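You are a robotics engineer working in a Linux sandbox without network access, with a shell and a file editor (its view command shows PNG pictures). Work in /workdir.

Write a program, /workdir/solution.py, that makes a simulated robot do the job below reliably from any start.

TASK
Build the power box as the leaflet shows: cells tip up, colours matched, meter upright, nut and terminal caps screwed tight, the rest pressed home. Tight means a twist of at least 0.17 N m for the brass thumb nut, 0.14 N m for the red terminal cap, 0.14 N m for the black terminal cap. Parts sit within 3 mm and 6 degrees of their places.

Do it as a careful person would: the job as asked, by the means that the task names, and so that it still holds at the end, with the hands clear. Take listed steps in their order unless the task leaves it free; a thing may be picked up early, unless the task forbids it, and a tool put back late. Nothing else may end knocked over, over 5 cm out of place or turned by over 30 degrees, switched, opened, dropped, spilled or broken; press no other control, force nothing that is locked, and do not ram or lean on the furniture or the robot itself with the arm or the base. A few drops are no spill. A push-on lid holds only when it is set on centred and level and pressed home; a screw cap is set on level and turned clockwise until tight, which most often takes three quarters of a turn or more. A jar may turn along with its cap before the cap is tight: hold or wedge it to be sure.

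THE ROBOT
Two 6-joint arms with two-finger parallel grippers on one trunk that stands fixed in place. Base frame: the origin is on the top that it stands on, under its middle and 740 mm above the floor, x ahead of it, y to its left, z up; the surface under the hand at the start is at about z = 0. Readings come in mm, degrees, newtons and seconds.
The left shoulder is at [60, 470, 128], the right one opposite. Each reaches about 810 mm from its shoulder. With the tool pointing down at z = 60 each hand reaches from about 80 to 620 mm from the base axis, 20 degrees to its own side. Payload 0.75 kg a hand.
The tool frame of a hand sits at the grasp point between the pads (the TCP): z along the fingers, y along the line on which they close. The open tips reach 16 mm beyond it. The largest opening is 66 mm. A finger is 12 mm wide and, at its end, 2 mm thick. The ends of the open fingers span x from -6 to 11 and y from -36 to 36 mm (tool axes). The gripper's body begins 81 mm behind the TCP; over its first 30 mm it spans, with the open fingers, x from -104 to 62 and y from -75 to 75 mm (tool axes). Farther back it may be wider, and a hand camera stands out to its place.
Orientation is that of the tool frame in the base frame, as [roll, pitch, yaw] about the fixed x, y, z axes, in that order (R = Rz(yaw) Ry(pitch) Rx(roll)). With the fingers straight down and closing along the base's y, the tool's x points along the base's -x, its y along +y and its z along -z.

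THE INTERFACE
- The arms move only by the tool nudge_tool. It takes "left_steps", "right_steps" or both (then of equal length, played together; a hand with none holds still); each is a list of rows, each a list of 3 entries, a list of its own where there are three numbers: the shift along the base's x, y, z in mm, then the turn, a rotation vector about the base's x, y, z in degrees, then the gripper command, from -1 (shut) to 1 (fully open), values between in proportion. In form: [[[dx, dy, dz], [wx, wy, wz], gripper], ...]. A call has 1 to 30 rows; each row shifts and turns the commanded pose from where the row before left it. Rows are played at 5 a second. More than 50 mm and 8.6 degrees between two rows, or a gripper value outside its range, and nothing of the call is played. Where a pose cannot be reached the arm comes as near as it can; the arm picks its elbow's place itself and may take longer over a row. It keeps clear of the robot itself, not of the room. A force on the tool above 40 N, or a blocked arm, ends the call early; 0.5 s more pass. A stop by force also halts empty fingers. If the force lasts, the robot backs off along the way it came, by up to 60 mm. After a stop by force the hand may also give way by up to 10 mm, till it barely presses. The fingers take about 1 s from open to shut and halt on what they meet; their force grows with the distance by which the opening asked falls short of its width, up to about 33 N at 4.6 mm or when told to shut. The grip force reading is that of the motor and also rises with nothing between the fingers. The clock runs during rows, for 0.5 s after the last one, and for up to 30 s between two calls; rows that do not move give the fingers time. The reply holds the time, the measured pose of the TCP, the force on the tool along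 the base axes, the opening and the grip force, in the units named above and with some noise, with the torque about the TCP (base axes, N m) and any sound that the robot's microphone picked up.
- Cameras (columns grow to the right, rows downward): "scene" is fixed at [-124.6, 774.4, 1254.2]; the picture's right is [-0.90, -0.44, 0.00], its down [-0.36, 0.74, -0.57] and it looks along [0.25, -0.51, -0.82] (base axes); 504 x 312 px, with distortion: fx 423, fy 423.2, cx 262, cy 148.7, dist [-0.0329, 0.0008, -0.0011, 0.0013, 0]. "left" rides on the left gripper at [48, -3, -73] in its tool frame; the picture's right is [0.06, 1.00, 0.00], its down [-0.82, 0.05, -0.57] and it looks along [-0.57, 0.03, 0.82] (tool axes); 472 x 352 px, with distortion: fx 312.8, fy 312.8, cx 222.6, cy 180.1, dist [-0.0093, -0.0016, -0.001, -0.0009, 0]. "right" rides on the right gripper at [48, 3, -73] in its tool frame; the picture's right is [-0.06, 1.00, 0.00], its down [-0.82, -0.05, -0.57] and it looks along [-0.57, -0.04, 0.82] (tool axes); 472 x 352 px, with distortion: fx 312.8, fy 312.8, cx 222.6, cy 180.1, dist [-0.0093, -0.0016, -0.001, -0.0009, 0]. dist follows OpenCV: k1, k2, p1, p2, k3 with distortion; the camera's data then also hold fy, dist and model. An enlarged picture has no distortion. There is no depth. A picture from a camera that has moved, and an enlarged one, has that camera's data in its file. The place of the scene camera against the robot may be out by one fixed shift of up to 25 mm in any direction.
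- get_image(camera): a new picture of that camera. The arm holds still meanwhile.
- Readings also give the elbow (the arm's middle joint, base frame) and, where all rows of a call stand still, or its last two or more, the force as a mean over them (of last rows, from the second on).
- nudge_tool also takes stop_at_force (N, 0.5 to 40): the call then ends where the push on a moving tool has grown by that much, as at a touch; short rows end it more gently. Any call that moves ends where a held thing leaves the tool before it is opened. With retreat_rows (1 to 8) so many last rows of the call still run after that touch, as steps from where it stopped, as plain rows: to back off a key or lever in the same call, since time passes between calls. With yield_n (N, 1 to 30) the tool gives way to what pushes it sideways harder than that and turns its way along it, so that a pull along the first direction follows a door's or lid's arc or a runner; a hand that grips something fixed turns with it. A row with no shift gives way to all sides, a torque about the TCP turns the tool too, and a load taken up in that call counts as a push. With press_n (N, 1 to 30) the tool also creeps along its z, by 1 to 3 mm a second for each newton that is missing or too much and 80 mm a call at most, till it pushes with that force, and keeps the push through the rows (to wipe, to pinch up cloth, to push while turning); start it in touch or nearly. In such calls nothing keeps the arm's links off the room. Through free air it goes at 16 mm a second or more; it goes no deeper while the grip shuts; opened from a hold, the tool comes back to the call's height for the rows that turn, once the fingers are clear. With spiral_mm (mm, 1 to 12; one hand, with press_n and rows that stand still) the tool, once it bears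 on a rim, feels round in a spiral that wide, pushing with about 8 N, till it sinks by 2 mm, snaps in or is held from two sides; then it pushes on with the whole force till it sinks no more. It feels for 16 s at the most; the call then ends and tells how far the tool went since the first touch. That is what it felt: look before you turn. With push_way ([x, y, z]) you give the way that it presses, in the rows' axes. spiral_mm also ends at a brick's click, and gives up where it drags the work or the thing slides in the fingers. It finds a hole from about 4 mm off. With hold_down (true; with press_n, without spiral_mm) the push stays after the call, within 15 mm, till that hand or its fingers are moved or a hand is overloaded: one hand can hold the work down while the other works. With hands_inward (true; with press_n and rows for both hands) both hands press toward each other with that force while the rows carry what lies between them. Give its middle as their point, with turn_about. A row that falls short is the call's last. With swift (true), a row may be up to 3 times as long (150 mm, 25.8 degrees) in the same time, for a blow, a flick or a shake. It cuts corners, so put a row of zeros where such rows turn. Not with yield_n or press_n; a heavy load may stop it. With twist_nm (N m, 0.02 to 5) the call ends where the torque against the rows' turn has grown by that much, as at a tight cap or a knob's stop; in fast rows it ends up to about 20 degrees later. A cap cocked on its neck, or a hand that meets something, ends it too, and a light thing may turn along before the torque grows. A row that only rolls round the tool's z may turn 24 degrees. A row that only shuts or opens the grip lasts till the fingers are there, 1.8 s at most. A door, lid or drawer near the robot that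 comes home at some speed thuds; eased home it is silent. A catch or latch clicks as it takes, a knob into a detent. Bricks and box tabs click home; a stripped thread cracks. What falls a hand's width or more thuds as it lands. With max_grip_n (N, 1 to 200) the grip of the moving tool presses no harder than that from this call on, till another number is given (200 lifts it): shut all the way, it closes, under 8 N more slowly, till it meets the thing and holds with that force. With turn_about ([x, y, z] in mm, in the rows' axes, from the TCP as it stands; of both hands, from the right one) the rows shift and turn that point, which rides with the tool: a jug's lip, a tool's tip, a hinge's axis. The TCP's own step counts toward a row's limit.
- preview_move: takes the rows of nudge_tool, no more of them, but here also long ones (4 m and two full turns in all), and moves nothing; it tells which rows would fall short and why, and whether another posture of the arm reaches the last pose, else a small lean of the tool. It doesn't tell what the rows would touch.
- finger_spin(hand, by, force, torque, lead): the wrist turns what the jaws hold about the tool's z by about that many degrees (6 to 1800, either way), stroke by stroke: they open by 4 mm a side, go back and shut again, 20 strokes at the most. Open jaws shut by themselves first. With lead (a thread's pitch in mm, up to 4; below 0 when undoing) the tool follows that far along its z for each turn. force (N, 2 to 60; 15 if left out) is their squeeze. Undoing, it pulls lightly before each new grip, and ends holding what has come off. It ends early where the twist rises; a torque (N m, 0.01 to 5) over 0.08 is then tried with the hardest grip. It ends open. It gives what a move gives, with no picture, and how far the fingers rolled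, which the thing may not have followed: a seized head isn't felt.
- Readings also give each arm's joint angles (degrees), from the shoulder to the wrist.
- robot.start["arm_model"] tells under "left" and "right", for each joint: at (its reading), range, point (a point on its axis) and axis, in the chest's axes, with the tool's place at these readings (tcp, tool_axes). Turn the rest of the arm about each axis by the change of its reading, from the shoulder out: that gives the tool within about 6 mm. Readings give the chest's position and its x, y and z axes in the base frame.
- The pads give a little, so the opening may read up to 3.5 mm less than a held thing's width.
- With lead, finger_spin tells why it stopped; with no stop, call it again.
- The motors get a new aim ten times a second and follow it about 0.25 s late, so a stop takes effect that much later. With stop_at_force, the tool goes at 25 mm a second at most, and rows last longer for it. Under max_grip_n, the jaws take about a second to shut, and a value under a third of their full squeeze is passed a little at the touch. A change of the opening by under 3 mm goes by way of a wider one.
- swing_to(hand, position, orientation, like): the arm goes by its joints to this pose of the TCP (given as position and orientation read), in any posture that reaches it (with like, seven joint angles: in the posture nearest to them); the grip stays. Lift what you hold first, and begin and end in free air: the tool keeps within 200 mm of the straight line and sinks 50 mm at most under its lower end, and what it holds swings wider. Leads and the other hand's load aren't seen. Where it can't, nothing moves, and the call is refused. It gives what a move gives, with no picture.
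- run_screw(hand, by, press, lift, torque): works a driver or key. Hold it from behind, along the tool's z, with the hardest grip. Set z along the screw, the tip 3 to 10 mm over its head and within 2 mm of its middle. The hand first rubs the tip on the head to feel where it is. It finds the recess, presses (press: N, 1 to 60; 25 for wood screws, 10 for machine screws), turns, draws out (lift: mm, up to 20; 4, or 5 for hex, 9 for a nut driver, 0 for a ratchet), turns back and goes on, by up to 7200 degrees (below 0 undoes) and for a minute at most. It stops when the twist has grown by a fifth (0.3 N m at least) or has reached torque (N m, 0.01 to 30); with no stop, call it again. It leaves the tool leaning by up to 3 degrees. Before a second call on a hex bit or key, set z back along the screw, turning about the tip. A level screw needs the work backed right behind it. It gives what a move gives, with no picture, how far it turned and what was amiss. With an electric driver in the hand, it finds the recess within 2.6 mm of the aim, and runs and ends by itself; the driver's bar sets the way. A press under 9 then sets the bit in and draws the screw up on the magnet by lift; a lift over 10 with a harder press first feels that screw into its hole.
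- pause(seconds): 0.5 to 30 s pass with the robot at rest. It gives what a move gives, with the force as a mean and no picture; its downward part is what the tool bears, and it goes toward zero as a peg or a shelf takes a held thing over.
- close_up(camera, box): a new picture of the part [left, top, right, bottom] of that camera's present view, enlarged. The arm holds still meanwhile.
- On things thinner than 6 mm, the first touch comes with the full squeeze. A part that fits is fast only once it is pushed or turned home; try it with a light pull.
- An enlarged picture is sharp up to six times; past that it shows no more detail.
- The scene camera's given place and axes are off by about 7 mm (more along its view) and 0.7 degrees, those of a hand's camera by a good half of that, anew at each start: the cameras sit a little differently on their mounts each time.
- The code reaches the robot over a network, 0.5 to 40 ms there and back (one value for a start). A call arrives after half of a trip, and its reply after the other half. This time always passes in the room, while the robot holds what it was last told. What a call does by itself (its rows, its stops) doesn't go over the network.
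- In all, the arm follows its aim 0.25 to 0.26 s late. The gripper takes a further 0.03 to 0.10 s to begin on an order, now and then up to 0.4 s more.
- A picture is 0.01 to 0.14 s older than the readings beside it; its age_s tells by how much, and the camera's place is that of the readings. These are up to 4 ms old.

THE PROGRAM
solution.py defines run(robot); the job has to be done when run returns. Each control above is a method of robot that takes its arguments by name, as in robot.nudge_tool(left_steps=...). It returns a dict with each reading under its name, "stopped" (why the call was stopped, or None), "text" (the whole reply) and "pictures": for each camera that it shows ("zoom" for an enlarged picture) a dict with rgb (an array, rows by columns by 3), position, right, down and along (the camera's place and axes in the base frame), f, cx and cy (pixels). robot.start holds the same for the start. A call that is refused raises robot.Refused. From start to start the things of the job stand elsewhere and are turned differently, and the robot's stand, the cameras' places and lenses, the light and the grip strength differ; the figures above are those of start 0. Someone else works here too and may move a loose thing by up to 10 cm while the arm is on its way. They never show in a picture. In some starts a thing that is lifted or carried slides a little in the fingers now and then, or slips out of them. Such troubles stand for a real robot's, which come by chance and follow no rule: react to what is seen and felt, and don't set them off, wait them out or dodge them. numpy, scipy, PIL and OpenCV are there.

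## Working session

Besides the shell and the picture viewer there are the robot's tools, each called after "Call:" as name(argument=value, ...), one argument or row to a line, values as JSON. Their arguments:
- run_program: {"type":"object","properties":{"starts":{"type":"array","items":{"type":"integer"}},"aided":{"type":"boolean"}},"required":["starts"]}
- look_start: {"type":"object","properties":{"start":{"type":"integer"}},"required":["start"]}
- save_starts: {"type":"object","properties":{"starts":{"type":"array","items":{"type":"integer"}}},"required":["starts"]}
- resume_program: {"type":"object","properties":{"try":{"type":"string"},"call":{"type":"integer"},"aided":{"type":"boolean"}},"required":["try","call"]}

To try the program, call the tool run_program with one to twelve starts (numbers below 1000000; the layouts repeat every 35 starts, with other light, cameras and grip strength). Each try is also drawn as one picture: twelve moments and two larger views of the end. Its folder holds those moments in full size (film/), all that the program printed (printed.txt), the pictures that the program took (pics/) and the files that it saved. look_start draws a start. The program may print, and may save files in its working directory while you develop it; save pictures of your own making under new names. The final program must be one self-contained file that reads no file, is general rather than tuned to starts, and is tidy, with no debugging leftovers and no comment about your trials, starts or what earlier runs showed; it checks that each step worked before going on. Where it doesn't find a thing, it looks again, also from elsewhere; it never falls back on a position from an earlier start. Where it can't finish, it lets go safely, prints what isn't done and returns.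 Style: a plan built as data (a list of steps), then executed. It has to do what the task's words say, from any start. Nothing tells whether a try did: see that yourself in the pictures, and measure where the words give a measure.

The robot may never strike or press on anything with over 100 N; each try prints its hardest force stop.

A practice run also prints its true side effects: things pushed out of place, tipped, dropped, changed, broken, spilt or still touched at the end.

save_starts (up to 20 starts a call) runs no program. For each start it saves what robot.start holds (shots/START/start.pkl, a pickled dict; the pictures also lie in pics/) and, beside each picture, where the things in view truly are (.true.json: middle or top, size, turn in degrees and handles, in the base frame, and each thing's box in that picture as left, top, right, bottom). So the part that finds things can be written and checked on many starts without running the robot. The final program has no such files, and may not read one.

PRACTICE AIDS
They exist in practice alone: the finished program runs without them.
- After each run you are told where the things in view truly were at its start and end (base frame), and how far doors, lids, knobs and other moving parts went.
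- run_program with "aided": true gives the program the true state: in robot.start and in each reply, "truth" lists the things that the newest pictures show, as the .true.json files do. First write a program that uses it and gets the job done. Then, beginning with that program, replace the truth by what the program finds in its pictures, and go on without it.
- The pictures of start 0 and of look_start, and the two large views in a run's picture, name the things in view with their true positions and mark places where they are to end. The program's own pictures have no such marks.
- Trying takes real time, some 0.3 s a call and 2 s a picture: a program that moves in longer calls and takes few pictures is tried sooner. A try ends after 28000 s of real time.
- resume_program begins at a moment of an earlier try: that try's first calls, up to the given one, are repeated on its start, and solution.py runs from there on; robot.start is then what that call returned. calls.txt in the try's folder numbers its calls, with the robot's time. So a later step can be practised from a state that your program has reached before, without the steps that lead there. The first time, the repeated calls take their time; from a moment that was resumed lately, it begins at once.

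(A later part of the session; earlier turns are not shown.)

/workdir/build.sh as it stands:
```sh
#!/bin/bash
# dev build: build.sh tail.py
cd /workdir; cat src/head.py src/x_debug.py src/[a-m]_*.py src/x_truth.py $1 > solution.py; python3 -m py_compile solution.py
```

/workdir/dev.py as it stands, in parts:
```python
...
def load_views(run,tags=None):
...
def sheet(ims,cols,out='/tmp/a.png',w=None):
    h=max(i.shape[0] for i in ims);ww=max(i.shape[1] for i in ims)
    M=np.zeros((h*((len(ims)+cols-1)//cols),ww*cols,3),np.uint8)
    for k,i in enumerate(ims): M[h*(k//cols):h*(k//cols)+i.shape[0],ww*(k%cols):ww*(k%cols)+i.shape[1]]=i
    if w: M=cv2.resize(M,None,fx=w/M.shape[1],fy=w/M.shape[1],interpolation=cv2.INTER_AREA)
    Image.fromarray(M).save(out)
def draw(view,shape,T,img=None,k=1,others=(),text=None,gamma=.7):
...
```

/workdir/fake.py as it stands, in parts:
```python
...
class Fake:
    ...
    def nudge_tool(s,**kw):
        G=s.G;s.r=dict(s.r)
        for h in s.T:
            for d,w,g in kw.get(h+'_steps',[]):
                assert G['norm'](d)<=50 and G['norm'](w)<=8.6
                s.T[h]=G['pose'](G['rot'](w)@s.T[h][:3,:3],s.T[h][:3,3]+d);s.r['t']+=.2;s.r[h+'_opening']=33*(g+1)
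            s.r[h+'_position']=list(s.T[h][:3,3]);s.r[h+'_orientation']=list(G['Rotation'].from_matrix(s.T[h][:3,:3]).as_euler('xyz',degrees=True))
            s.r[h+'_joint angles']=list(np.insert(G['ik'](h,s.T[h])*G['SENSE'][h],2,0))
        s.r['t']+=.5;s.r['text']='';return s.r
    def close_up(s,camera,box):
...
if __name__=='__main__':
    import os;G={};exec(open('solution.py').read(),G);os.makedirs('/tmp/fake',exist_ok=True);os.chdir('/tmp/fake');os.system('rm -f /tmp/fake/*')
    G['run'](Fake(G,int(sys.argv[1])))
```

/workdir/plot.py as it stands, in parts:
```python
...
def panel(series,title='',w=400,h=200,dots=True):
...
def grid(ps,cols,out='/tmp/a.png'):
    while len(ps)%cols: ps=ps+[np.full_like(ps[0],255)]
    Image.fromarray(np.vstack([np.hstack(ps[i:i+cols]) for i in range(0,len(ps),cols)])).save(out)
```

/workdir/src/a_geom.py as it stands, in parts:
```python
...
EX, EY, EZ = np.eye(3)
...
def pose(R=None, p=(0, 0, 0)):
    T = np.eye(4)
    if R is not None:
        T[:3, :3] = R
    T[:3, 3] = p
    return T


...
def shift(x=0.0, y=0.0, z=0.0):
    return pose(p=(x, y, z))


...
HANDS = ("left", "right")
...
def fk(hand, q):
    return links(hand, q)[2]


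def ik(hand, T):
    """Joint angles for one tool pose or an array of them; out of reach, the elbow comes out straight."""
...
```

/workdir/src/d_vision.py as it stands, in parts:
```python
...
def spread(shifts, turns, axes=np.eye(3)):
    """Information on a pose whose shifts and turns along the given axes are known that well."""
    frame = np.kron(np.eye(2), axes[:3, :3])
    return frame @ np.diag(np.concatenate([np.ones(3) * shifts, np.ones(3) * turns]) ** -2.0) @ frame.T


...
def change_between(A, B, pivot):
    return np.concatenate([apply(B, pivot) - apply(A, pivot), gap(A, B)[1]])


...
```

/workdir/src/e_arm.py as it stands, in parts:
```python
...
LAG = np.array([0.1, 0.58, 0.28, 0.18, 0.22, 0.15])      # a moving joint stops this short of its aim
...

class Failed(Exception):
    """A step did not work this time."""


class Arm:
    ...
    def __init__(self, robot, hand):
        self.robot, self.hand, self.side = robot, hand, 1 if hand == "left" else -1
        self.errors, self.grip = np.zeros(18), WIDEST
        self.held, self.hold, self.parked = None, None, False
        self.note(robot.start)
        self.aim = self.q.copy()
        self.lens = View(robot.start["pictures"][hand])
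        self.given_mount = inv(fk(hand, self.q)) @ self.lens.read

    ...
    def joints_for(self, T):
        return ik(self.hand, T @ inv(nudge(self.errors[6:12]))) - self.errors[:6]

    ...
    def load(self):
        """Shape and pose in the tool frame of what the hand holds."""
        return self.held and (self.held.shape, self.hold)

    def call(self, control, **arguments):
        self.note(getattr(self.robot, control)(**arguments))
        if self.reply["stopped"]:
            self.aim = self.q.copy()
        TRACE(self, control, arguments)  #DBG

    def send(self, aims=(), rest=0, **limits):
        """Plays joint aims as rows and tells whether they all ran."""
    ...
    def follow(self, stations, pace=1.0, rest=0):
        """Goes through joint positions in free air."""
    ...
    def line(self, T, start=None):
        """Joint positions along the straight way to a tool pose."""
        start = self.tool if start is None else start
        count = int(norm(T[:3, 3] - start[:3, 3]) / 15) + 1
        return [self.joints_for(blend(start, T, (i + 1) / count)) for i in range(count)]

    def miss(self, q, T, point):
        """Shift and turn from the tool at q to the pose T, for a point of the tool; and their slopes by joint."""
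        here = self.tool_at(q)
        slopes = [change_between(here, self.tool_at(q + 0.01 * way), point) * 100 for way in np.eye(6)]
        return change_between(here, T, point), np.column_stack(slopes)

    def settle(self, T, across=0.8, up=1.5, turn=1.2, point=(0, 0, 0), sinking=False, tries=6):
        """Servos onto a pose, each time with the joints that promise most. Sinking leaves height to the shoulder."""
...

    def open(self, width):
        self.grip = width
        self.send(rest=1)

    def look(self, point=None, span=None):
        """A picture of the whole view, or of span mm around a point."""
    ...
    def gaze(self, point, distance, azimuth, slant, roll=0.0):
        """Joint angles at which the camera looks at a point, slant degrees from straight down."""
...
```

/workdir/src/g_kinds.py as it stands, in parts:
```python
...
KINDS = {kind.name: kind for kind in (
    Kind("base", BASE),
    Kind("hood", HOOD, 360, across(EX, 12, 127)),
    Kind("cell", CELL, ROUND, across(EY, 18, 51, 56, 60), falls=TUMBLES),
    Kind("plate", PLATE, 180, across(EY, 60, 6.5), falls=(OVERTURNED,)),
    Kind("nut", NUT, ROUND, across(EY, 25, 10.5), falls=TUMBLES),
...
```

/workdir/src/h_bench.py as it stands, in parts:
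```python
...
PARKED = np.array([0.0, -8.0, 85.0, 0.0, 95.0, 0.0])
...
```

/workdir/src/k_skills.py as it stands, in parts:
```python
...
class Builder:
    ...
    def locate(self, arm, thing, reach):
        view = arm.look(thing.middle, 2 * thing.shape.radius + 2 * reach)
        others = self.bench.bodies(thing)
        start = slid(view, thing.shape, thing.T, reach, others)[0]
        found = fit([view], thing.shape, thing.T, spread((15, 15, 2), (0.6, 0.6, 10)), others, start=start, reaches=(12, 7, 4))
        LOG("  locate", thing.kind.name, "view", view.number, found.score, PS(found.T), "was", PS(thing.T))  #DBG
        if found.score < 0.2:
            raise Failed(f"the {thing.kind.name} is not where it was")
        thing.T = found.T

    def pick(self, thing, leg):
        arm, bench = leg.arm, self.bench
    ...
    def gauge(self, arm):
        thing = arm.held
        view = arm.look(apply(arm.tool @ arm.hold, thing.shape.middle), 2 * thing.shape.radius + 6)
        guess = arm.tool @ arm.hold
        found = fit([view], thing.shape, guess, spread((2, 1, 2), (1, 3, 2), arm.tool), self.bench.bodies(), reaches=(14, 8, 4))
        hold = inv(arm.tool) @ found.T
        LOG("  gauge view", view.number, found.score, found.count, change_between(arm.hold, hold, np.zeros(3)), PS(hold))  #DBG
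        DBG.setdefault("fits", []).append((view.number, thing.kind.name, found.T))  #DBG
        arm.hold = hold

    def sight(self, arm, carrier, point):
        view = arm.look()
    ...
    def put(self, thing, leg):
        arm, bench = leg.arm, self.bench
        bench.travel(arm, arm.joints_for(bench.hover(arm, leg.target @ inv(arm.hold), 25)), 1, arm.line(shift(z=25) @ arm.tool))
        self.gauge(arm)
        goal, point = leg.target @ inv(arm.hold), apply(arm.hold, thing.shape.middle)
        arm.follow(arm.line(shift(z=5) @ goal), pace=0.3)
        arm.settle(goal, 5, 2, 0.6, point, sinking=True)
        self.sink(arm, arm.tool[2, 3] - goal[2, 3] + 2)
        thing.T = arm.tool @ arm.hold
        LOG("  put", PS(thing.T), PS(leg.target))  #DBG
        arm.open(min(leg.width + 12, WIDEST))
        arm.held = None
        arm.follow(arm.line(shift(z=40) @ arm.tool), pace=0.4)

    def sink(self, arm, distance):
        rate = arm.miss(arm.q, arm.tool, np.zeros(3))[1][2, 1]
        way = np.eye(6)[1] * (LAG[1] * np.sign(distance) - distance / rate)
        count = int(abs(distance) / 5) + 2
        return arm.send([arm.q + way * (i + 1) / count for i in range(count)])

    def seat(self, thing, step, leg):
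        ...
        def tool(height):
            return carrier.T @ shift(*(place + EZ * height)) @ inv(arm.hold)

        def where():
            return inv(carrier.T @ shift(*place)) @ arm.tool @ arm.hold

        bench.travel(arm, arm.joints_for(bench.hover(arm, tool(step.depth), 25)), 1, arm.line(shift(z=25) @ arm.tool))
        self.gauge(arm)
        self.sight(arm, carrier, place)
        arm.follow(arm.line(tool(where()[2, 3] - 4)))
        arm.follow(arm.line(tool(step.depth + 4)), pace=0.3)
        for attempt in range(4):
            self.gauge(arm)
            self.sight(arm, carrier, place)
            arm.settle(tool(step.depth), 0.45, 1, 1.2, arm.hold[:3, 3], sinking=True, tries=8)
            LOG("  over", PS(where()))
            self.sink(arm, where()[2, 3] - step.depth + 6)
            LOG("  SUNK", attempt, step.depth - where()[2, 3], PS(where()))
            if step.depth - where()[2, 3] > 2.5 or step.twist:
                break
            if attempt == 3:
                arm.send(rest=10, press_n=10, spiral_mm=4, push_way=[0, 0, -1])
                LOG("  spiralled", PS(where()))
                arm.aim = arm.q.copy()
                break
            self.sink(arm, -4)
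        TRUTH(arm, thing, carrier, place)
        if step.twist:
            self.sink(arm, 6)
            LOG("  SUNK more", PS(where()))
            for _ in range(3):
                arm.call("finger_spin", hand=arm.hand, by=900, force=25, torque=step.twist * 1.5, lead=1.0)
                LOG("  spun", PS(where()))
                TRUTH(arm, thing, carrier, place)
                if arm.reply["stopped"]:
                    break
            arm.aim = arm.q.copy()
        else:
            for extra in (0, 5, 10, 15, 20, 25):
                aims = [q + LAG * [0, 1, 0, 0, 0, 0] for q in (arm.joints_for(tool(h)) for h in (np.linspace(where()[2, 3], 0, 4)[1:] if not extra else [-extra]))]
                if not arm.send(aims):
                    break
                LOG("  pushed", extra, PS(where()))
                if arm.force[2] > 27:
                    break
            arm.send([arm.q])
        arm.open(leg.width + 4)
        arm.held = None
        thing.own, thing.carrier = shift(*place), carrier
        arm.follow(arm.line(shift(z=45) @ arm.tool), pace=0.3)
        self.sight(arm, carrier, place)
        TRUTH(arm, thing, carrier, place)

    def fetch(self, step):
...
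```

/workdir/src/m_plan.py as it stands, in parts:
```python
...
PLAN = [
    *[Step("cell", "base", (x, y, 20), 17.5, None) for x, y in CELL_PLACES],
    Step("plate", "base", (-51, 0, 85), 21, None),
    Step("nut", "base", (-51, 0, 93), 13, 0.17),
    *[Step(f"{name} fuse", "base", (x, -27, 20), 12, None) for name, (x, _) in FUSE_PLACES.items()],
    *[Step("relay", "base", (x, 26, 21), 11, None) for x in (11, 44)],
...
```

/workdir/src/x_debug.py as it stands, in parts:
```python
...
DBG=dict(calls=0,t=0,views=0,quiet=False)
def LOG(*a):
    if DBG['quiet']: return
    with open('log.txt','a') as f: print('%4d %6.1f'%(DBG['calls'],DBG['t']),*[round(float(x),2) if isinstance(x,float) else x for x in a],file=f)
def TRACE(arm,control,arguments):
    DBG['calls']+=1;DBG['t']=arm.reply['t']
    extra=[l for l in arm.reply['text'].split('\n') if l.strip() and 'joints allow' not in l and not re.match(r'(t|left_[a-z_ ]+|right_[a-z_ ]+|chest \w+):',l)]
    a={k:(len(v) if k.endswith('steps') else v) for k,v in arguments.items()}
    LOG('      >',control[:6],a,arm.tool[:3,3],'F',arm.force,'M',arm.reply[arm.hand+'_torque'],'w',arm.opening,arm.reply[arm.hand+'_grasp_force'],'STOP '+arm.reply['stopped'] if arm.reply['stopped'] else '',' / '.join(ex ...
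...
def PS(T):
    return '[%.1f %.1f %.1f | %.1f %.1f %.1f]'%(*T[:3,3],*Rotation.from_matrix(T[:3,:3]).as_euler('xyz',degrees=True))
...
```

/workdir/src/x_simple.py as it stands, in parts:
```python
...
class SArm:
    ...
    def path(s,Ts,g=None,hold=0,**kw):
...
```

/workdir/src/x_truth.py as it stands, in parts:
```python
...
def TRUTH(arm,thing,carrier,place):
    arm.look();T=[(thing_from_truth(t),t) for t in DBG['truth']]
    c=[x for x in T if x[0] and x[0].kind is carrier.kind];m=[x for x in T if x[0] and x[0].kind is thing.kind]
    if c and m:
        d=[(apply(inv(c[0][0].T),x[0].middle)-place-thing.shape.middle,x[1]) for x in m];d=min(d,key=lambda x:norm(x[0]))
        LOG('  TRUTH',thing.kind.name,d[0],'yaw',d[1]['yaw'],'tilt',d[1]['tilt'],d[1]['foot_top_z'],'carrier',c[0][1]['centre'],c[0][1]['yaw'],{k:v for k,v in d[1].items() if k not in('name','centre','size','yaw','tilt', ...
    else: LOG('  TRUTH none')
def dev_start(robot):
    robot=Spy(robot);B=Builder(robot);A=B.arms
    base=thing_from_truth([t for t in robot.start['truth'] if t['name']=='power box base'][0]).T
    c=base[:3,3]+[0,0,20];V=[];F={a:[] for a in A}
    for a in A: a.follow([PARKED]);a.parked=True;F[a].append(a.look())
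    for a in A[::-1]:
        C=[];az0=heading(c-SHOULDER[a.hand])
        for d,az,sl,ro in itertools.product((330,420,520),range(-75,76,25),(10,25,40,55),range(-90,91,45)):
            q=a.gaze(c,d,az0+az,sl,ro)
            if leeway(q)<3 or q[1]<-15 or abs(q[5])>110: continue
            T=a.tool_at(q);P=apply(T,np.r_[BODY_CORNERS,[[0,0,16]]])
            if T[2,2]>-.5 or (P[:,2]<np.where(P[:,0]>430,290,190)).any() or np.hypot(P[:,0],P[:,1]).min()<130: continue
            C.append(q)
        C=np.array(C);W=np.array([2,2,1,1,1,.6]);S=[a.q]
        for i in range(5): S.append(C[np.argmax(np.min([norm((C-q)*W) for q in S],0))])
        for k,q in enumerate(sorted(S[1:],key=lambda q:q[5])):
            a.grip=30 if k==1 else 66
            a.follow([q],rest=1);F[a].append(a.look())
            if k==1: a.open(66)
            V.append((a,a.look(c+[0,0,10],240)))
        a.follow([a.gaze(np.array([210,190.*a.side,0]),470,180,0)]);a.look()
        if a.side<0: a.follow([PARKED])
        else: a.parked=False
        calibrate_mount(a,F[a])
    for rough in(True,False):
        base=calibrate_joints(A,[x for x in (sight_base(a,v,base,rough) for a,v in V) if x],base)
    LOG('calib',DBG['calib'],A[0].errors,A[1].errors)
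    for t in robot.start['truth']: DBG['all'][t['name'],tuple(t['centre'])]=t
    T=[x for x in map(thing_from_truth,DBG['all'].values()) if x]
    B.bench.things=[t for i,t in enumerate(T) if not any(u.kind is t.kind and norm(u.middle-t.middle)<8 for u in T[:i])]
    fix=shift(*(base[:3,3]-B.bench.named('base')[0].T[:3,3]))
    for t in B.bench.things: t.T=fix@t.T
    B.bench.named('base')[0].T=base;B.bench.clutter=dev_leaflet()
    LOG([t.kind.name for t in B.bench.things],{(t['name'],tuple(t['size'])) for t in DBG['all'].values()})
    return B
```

```bash
cd /workdir
ls runs/010_start1 runs/007_start1; cat src/x_simple.py | head -40; cat > /tmp/t.py <<'E'
from dev import *
L=pickle.load(open('runs/010_start1/log.pkl','rb'))
print(type(L),len(L));x=L[5] if isinstance(L,list) else L
print({k:(type(v),str(v)[:100]) for k,v in x.items()} if isinstance(x,dict) else [str(y)[:300] for y in x])
E
./py /tmp/t.py
```

```text
runs/007_start1:
film
film.png
pics
printed.txt
solution.py

runs/010_start1:
calls.txt
film
film.png
log.pkl
pics
printed.txt
solution.py
import time,pickle
np.set_printoptions(suppress=True,precision=2,linewidth=200)
def LOG(*a):
    with open('log.txt','a') as f: print(*a,file=f)
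CAM={h:pose(np.c_[unit([.0597*s,.998,0]),np.cross(unit([-.5736,.0343*s,.818]),unit([.0597*s,.998,0])),unit([-.5736,.0343*s,.818])],[47.8,-3*s,-73]) for h,s in (('left',1),('right',-1))}
def q6(r,hand):
    q=r[hand+'_joint angles']; return np.array(q[:2]+q[3:])*SENSE[hand]
def rd(r,hand):
    return pose(Rotation.from_euler('xyz',r[hand+'_orientation'],degrees=True).as_matrix(),r[hand+'_position'])
class SArm:
    def __init__(s,robot,hand):
        s.robot=robot;s.hand=hand;s.r=robot.start
        if hand+'_position' not in s.r: s.r=robot.pause(seconds=.5)
        s.cmd=rd(s.r,hand);s.g=1
    @property
    def T(s): return rd(s.r,s.hand)
    @property
    def F(s): return np.array(s.r[s.hand+'_force'])
    def path(s,Ts,g=None,hold=0,**kw):
        if g is not None: s.g=g
        rows=[]
        for T in Ts:
            d,w=gap(s.cmd,T); rows.append([d.tolist(),w.tolist(),s.g]); s.cmd=T.copy()
        rows+=[[[0,0,0],[0,0,0],s.g]]*hold
        for i in range(0,len(rows),30):
            s.r=s.robot.nudge_tool(**{s.hand+'_steps':rows[i:i+30]},**kw)
            if s.r['stopped']: LOG('STOP',s.r['stopped']); s.cmd=s.T; break
        return s.r
    def go(s,T,step=30,turn=8,**kw):
        d,w=gap(s.cmd,T); n=int(max(1,np.ceil(norm(d)/step),np.ceil(norm(w)/turn)))
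        A=s.cmd.copy()
        return s.path([blend(A,T,(i+1)/n) for i in range(n)],**kw)
    def by(s,d,**kw): return s.go(shift(*d)@s.cmd,**kw)
    def near(s,T,q,m=0): 
        c=ik(s.hand,T,m); return min(c,key=lambda x:np.abs(x-q).max()) if c else None
    def jgo(s,T,**kw):
        q0=s.near(s.cmd,q6(s.r,s.hand)); q0=q6(s.r,s.hand) if q0 is None else q0; q1=s.near(T,q0*[1,1,1,0,0,0]+[0,0,0,0,90,0],4)
        if q1 is None: LOG('unreachable',T[:3,3]); return None
        Ts=[fk(s.hand,q0+(q1-q0)*t) for t in np.linspace(0,1,200)]
        out=[];last=Ts[0]
<class 'list'> 202
['tri', "{'left': array([-49.79,  17.18,  77.65,   0.72,  86.36,   0.69]), 'right': array([ 53.01,  -7.32, 109.04,   0.72,  79.48,  13.49])}", "{'stopped': None, 't': 11.9, 'left_position': [344.1, 136.6, 169.8], 'left_orientation': [-179.3, -2.0, 129.7], 'left_force': [1.5, -2.6, -1.6], 'left_torque': [-0.28, -0.24, 0.0], 'left_opening': 66.1, 'left_grasp_force': 0.0, 'left_joint angles': [49.3, 17.3, 0.0, 77.9, 0.7, 86.8, -1.2], 'left_elb"]
```

```bash
cd /workdir && cat > /tmp/t.py <<'E'
from dev import *
ps=[]
for run in ('010_start1','010_start8'):
  L=pickle.load(open(f'runs/{run}/log.pkl','rb'))
  for h in HANDS:
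    X=[];Y=[]
    for tag,aim,r in [l[:3] for l in L if isinstance(l[1],dict) and h in l[1]]:
        T=pose(Rotation.from_euler('xyz',r[h+'_orientation'],degrees=True).as_matrix(),r[h+'_position']);q=ik(h,T)
        J=np.column_stack([change_between(T,fk(h,q+.01*w),np.zeros(3))*100 for w in np.eye(6)])
        J[:3]*=1e-3*180/np.pi
        X.append(aim[h]-q);Y.append(-J.T@np.r_[r[h+'_force'],r[h+'_torque']])
    X=np.array(X);Y=np.array(Y)
    f=[np.polyfit(X[:,j],Y[:,j],1) for j in range(6)]
    print(run,h,'Nm/deg',np.round([a[0] for a in f],3),'off',np.round([a[1] for a in f],2),'res',np.array([np.std(Y[:,j]-np.polyval(f[j],X[:,j])) for j in range(6)]))
    if run.endswith('1'): ps+=[panel([(X[:,j],Y[:,j])],f'{h} {j}',300,200) for j in range(6)]
grid(ps,6)
E
./py /tmp/t.py
```

```text
010_start1 left Nm/deg [0.59 1.78 4.62 0.54 2.55 0.05] off [ 0.32 -0.35  1.38 -0.62  2.15  0.03] res [0.22 0.9  1.5  0.13 1.01 0.03]
010_start1 right Nm/deg [0.3  1.85 4.4  0.44 1.95 0.07] off [ 0.06 -0.48  1.39 -0.06  0.54  0.02] res [0.18 0.57 1.   0.14 0.74 0.04]
010_start8 left Nm/deg [0.81 0.96 4.14 0.6  1.05 0.05] off [ 0.11 -0.24  1.83 -0.26  0.11  0.01] res [0.24 0.95 1.89 0.14 1.45 0.03]
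010_start8 right Nm/deg [0.23 1.78 3.62 0.55 1.4  0.03] off [ 0.01 -0.33  1.82 -0.11 -0.08  0.01] res [0.18 0.59 1.24 0.12 0.8  0.04]
```

View /tmp/a.png

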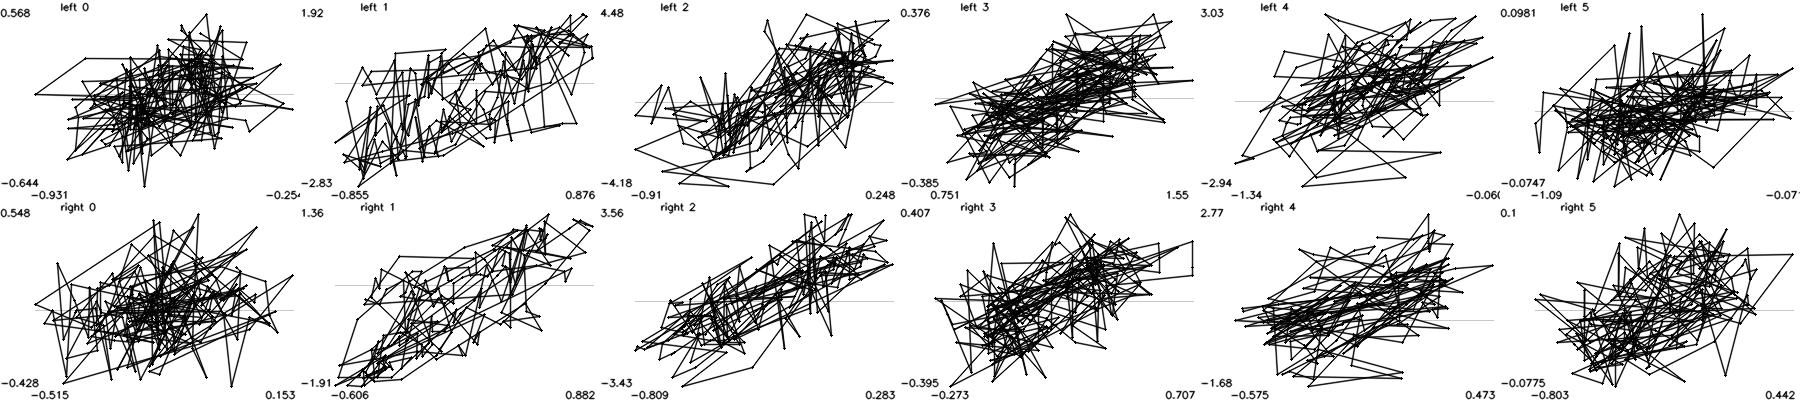

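```bash
cd /workdir && cat > /tmp/t.py <<'E'
from dev import *
ps=[]
for run in ('010_start1','010_start8'):
  L=pickle.load(open(f'runs/{run}/log.pkl','rb'))
  for h in HANDS:
   for back,mode in ((100,0),(130,0),(160,0),(199.4,0),(0,1),(199.4,1)):
    X=[];Y=[]
    for tag,aim,r in [l[:3] for l in L if isinstance(l[1],dict) and h in l[1]]:
        T=pose(Rotation.from_euler('xyz',r[h+'_orientation'],degrees=True).as_matrix(),r[h+'_position']);q=ik(h,T)
        J=np.column_stack([change_between(T,fk(h,q+.01*w),-EZ*back)*100 for w in np.eye(6)])
        J[:3]*=1e-3*180/np.pi
        if mode: J[3:,:3]=0;J[:3,3:]=0
        X.append(aim[h]-q);Y.append(-J.T@np.r_[r[h+'_force'],r[h+'_torque']])
    X=np.array(X);Y=np.array(Y)
    f=[np.polyfit(X[:,j],Y[:,j],1) for j in range(6)]
    print(run,h,back,mode,'Nm/deg',np.round([a[0] for a in f],3),'corr',np.array([np.corrcoef(Y[:,j],X[:,j])[0,1] for j in range(6)]))
E
./py /tmp/t.py
```

```text
010_start1 left 100 0 Nm/deg [0.59 2.35 3.75 0.43 1.64 0.05] corr [0.33 0.92 0.7  0.65 0.65 0.36]
010_start1 left 130 0 Nm/deg [0.59 2.52 3.49 0.4  1.37 0.05] corr [0.33 0.95 0.73 0.66 0.71 0.36]
010_start1 left 160 0 Nm/deg [0.59 2.69 3.23 0.37 1.09 0.05] corr [0.33 0.96 0.75 0.65 0.75 0.36]
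010_start1 left 199.4 0 Nm/deg [0.6  2.92 2.88 0.33 0.73 0.05] corr [0.33 0.95 0.78 0.62 0.62 0.36]
010_start1 left 0 1 Nm/deg [0.62 1.72 4.26 0.33 0.73 0.05] corr [0.33 0.64 0.58 0.62 0.62 0.36]
010_start1 left 199.4 1 Nm/deg [0.63 2.85 2.52 0.33 0.73 0.05] corr [0.34 0.93 0.69 0.62 0.62 0.36]
010_start1 right 100 0 Nm/deg [0.3  2.33 3.78 0.4  1.39 0.07] corr [0.23 0.93 0.83 0.66 0.67 0.46]
010_start1 right 130 0 Nm/deg [0.3  2.48 3.6  0.39 1.22 0.07] corr [0.23 0.94 0.85 0.69 0.72 0.46]
010_start1 right 160 0 Nm/deg [0.3  2.62 3.42 0.38 1.05 0.07] corr [0.23 0.94 0.87 0.7  0.78 0.46]
010_start1 right 199.4 0 Nm/deg [0.3  2.81 3.17 0.37 0.83 0.07] corr [0.23 0.93 0.88 0.7  0.74 0.46]
010_start1 right 0 1 Nm/deg [0.37 1.77 4.05 0.37 0.83 0.07] corr [0.28 0.77 0.72 0.7  0.74 0.46]
010_start1 right 199.4 1 Nm/deg [0.37 2.73 2.83 0.37 0.83 0.07] corr [0.28 0.91 0.82 0.7  0.74 0.46]
010_start8 left 100 0 Nm/deg [0.83 1.85 2.93 0.51 0.76 0.05] corr [0.44 0.87 0.57 0.76 0.3  0.36]
010_start8 left 130 0 Nm/deg [0.84 2.11 2.57 0.48 0.68 0.05] corr [0.44 0.91 0.57 0.77 0.37 0.36]
010_start8 left 160 0 Nm/deg [0.85 2.38 2.21 0.45 0.59 0.05] corr [0.45 0.92 0.57 0.78 0.49 0.36]
010_start8 left 199.4 0 Nm/deg [0.85 2.73 1.73 0.41 0.48 0.05] corr [0.45 0.91 0.56 0.77 0.56 0.36]
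010_start8 left 0 1 Nm/deg [0.87 0.87 4.26 0.41 0.48 0.05] corr [0.45 0.39 0.55 0.77 0.56 0.36]
010_start8 left 199.4 1 Nm/deg [0.92 2.64 1.85 0.41 0.48 0.05] corr [0.47 0.89 0.57 0.77 0.56 0.36]
010_start8 right 100 0 Nm/deg [0.23 2.36 3.23 0.49 1.08 0.03] corr [0.23 0.92 0.71 0.77 0.59 0.2 ]
010_start8 right 130 0 Nm/deg [0.23 2.53 3.12 0.47 0.99 0.03] corr [0.23 0.93 0.74 0.78 0.68 0.2 ]
010_start8 right 160 0 Nm/deg [0.23 2.7  3.   0.45 0.89 0.03] corr [0.23 0.94 0.76 0.78 0.78 0.2 ]
010_start8 right 199.4 0 Nm/deg [0.23 2.92 2.85 0.42 0.77 0.03] corr [0.23 0.93 0.79 0.75 0.78 0.2 ]
010_start8 right 0 1 Nm/deg [0.25 1.58 3.34 0.42 0.77 0.03] corr [0.25 0.71 0.58 0.75 0.78 0.2 ]
010_start8 right 199.4 1 Nm/deg [0.26 2.72 2.57 0.42 0.77 0.03] corr [0.26 0.89 0.74 0.75 0.78 0.2 ]
```

```bash
cd /workdir && grep -h "gauge view" runs/013_start1/log.txt | sed -n '6,12p' | cut -c1-150; cat >> dev.py <<'E'
def fits(run): return {(n,k):T for n,k,T in pickle.load(open(f'/workdir/runs/{run}/fits.pkl','rb'))}
def show(run,numbers,cols=3,k=1,w=None,ret=False,overlay=True):
    F=fits(run) if os.path.exists(f'/workdir/runs/{run}/fits.pkl') else {};ims=[]
    for v in load_views(run,lambda d,n:n in numbers):
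        im=draw(v,None,None,k=k,text=f'{run[4:]} #{v.number} {v.tag}')
        for (n,name),T in F.items():
            if n==v.number and overlay: draw(v,KINDS[name].shape,T,im,k=k)
        ims.append(im)
    if ret: return ims
    sheet(ims,cols,w=w)
E
cat > /tmp/t.py <<'E'
from dev import *
show('013_start1',[28,29,45,46,49,63])
E
./py /tmp/t.py
```

```text
 118  119.2   gauge view 46 0.45 122 [0.05 0.24 2.31 1.19 2.93 0.49] [0.7 -0.3 39.3 | 178.3 -3.6 -179.4]
 122  121.0   gauge view 48 0.57 119 [ 0.08 -0.05 -0.9  -0.07 -1.08  0.09] [0.8 -0.4 38.4 | 178.4 -2.5 -179.3]
 129  125.3   gauge view 50 0.61 115 [ 0.7  -0.38 -2.82 -0.25 -2.44 -0.17] [1.5 -0.7 35.6 | 178.7 -0.1 -179.5]
 141  133.8   gauge view 52 0.56 112 [ 0.6   1.   -2.75 -0.68 -2.46 -0.44] [2.1 0.3 32.8 | 179.4 2.4 -179.9]
 153  142.4   gauge view 54 0.5 111 [ 3.61 -0.71 -2.02  0.14  4.57  0.45] [5.7 -0.5 30.8 | 179.2 -2.2 -179.5]
 191  199.7   gauge view 61 0.5 236 [-1.1   0.24  0.23  0.48 -0.93  0.09] [-3.3 0.1 39.4 | -179.4 4.6 179.9]
 195  201.6   gauge view 63 0.46 237 [-0.12 -0.14  0.4   0.27  0.26  0.63] [-3.4 -0.0 39.8 | -179.7 4.3 -179.5]
```

View /tmp/a.png

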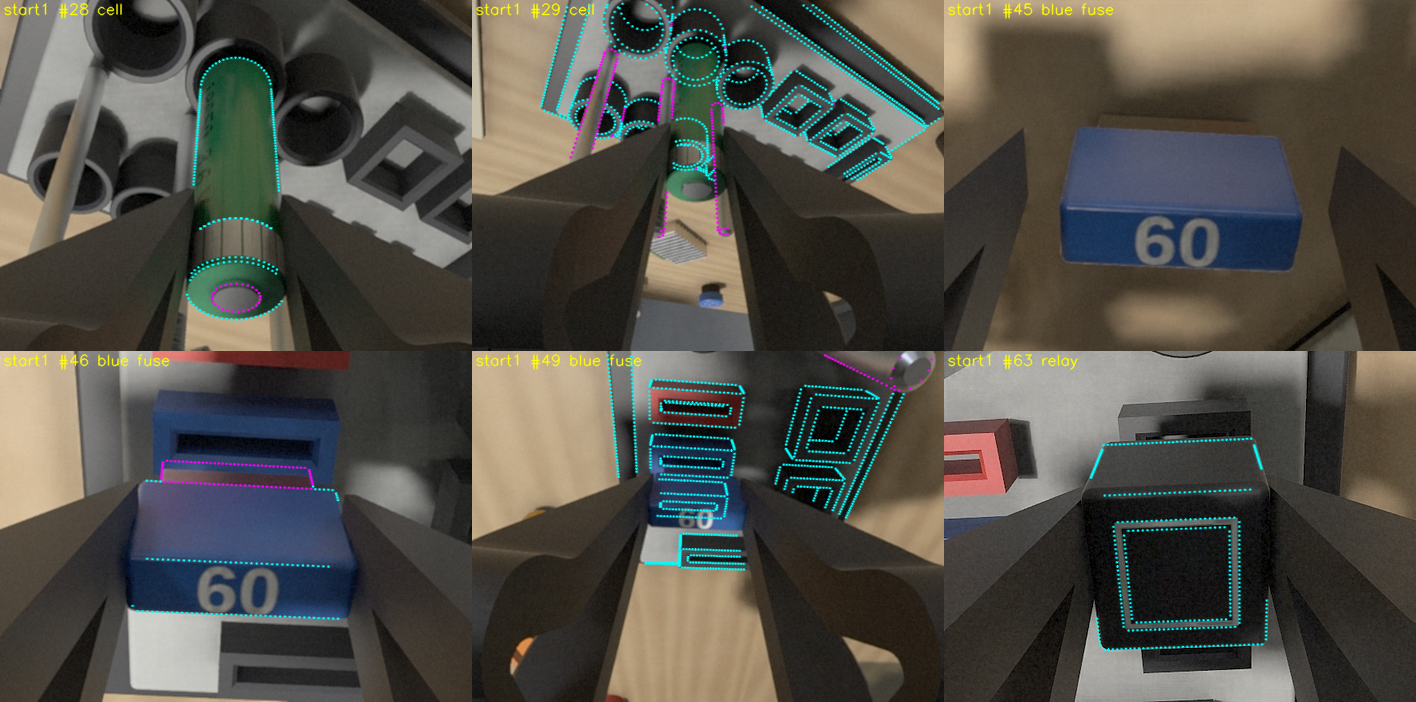

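```bash
cd /workdir && ./py - <<'E'
import re
s=open('src/e_arm.py').read()
s=s.replace("""

class Failed""","""STIFFNESS = np.array([43, 265, 227, 78, 37, 10.4])       # N m for each radian that a joint is off its aim


class Failed""",1)
s=s.replace('''    def open(self, width):''','''    def strain(self, q, force, point):
        """How far the aims must lie beyond q for a point of the tool to exert a force."""
        slopes = self.miss(q, np.eye(4), point)[1][:3]
        strain = np.degrees(np.degrees(force @ slopes) / 1000 / STIFFNESS)
        return strain + np.clip(strain, -LAG, LAG)

    def push(self, force, point, T=None, rows=2):
        """Presses down with a point of the tool, where it is or on the way to a pose."""
        q = self.q if T is None else self.joints_for(T)
        return self.send(np.linspace(self.aim, q + self.strain(q, -EZ * force, point), rows + 1)[1:])

    def open(self, width):''')
s=s.replace('''        if self.reply["stopped"]:
            self.aim = self.q.copy()
        TRACE''','''        self.heard += [line[7:] for line in self.reply["text"].splitlines() if line.startswith("heard: ")]
        if self.reply["stopped"]:
            self.aim = self.q.copy()
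        TRACE''').replace("self.held, self.hold, self.parked = None, None, False","self.held, self.hold, self.parked, self.heard = None, None, False, []")
open('src/e_arm.py','w').write(s)
s=open('src/k_skills.py').read()
s=s.replace('''        thing.T = found.T

    def pick''','''        DBG.setdefault("fits", []).append((view.number, thing.kind.name, found.T))  #DBG
        thing.T = found.T

    def pick''')
s=s.replace("spread((2, 1, 2), (1, 3, 2), arm.tool)","spread((1, 1, .5), (.5, .7, 2), arm.tool)")
a=s.index("        for attempt in range(4):");b=s.index("        arm.open(leg.width + 4)")
s=s[:a]+'''        self.sight(arm, carrier, place)
        point = arm.hold[:3, 3]
        for attempt in range(3):
            arm.settle(tool(step.depth), 0.6, 1, 1.2, point, sinking=True, tries=5)
            LOG("  over", PS(where()))
            self.sink(arm, where()[2, 3] - step.depth + 3)
            LOG("  sunk", PS(where()))
            arm.push(5, point)
            LOG("  SUNK", attempt, step.depth - where()[2, 3], PS(where()))
            if step.depth - where()[2, 3] > 2.5:
                break
            TRUTH(arm, thing, carrier, place)
            arm.send([arm.q])
            arm.send(rest=10, press_n=8, spiral_mm=4, push_way=[0, 0, -1])
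            LOG("  spiralled", PS(where()))
            arm.aim = arm.q.copy()
            if step.depth - where()[2, 3] > 2.5 or step.twist or attempt == 2:
                break
            arm.follow(arm.line(tool(step.depth + 6)), pace=0.3)
            self.gauge(arm)
            self.sight(arm, carrier, place)
        TRUTH(arm, thing, carrier, place)
        if step.twist:
            arm.push(4, point, tool(where()[2, 3] - 2))
            LOG("  SUNK more", PS(where()))
            arm.push(2, point)
            for _ in range(3):
                arm.call("finger_spin", hand=arm.hand, by=900, force=25, torque=step.twist * 1.5, lead=1.0)
                LOG("  spun", PS(where()))
                TRUTH(arm, thing, carrier, place)
                if arm.reply["stopped"]:
                    break
            arm.aim = arm.q.copy()
        else:
            for force in (3, 6, 10, 14, 18, 22):
                if not arm.push(force, point, tool(max(0, where()[2, 3] - 7)) if where()[2, 3] > 3 else None):
                    break
                LOG("  pushed", force, PS(where()))
                if step.part == "cell" and where()[2, 3] < 3: break
                if force == 10: TRUTH(arm, thing, carrier, place)
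            arm.send([arm.q])
'''+s[b:]
s=s.replace("        self.gauge(arm)\n        self.sight(arm, carrier, place)\n        arm.follow(arm.line(tool(where()[2, 3] - 4)))","        self.gauge(arm)\n        self.sight(arm, carrier, place)\n        arm.follow(arm.line(tool(where()[2, 3] - 4)))")
open('src/k_skills.py','w').write(s)
s=open('src/x_truth.py').read()
s=s.replace("""        a.follow([a.gaze(np.array([210,190.*a.side,0]),470,180,0)]);a.look()
""","""        for x,y,az in((210,190,0),(450,170,0),(450,450,25)): a.follow([a.gaze(np.array([x,y*a.side,0.]),470,180+az*a.side,0)]);a.look()
""").replace("""        if a.side<0: a.follow([PARKED])
        else: a.parked=False
""","        a.follow([PARKED])\n")
s=s.replace("    LOG([t.kind.name","""    LOG([t for t in DBG['all'].values() if set(t)-{'name','centre','size','yaw','tilt','foot_top_z','box','handles'}][:3])
    LOG([t.kind.name""")
open('src/x_truth.py','w').write(s)
E
cat > /tmp/e.py <<'E'
def run(robot):
    import os
    n=int(os.getcwd().split('start')[-1])
    B=dev_start(robot)
    grp={1:0,9:0,3:0,4:1,8:1,10:1,14:1,0:2,5:2,6:2,11:2,12:2}.get(n,0)
    for i in ((2,3,4,5,6,7),(13,8,9,10,11,12),range(14,20))[grp]:
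        LOG('=====',PLAN[i]);DBG['tag']=PLAN[i].part
        try: B.fetch(PLAN[i])
        except (Failed,ValueError) as e:
            LOG('FAILED',e)
            for a in B.arms:
                if not a.parked:
                    a.open(min(66,a.opening+10));a.held=None
                    try: a.follow(a.line(shift(z=50)@a.tool))
                    except Failed: pass
        pickle.dump(DBG.get('fits'),open('fits.pkl','wb'))
E
./build.sh /tmp/e.py && sed -i "s/s.r\['text'\]=''/s.r['text']='';s.r['stopped']=None/" fake.py && ./py fake.py 1 && tail -3 /tmp/fake/log.txt
```

```text
Traceback (most recent call last):
  File "/workdir/fake.py", line 24, in <module>
    G['run'](Fake(G,int(sys.argv[1])))
    ~~~~~~~~^^^^^^^^^^^^^^^^^^^^^^^^^^
  File "<string>", line 1399, in run
ValueError: invalid literal for int() with base 10: '/tmp/fake'
```

```bash
cd /workdir && sed -i "s#os.makedirs('/tmp/fake',exist_ok=True);os.chdir('/tmp/fake');os.system('rm -f /tmp/fake/\*')#d='/tmp/fake/start'+sys.argv[1];os.makedirs(d,exist_ok=True);os.chdir(d);os.system(f'rm -f {d}/*')#" fake.py && ./py fake.py 1 && tail -3 /tmp/fake/start1/log.txt | cut -c1-200
```

```text
  72   79.6 FAILED the nut is not where it was
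  73   80.3       > nudge_ {'left_steps': 1} [243.28 -70.29  70.86] F [-0.9  2.7 -0.7] M [-0.06, -0.04, 0.01] w 47.0 0.1  
  74   81.4       > nudge_ {'left_steps': 3} [241.61 -70.39 112.22] F [-0.9  2.7 -0.7] M [-0.06, -0.04, 0.01] w 47.0 0.1  
```

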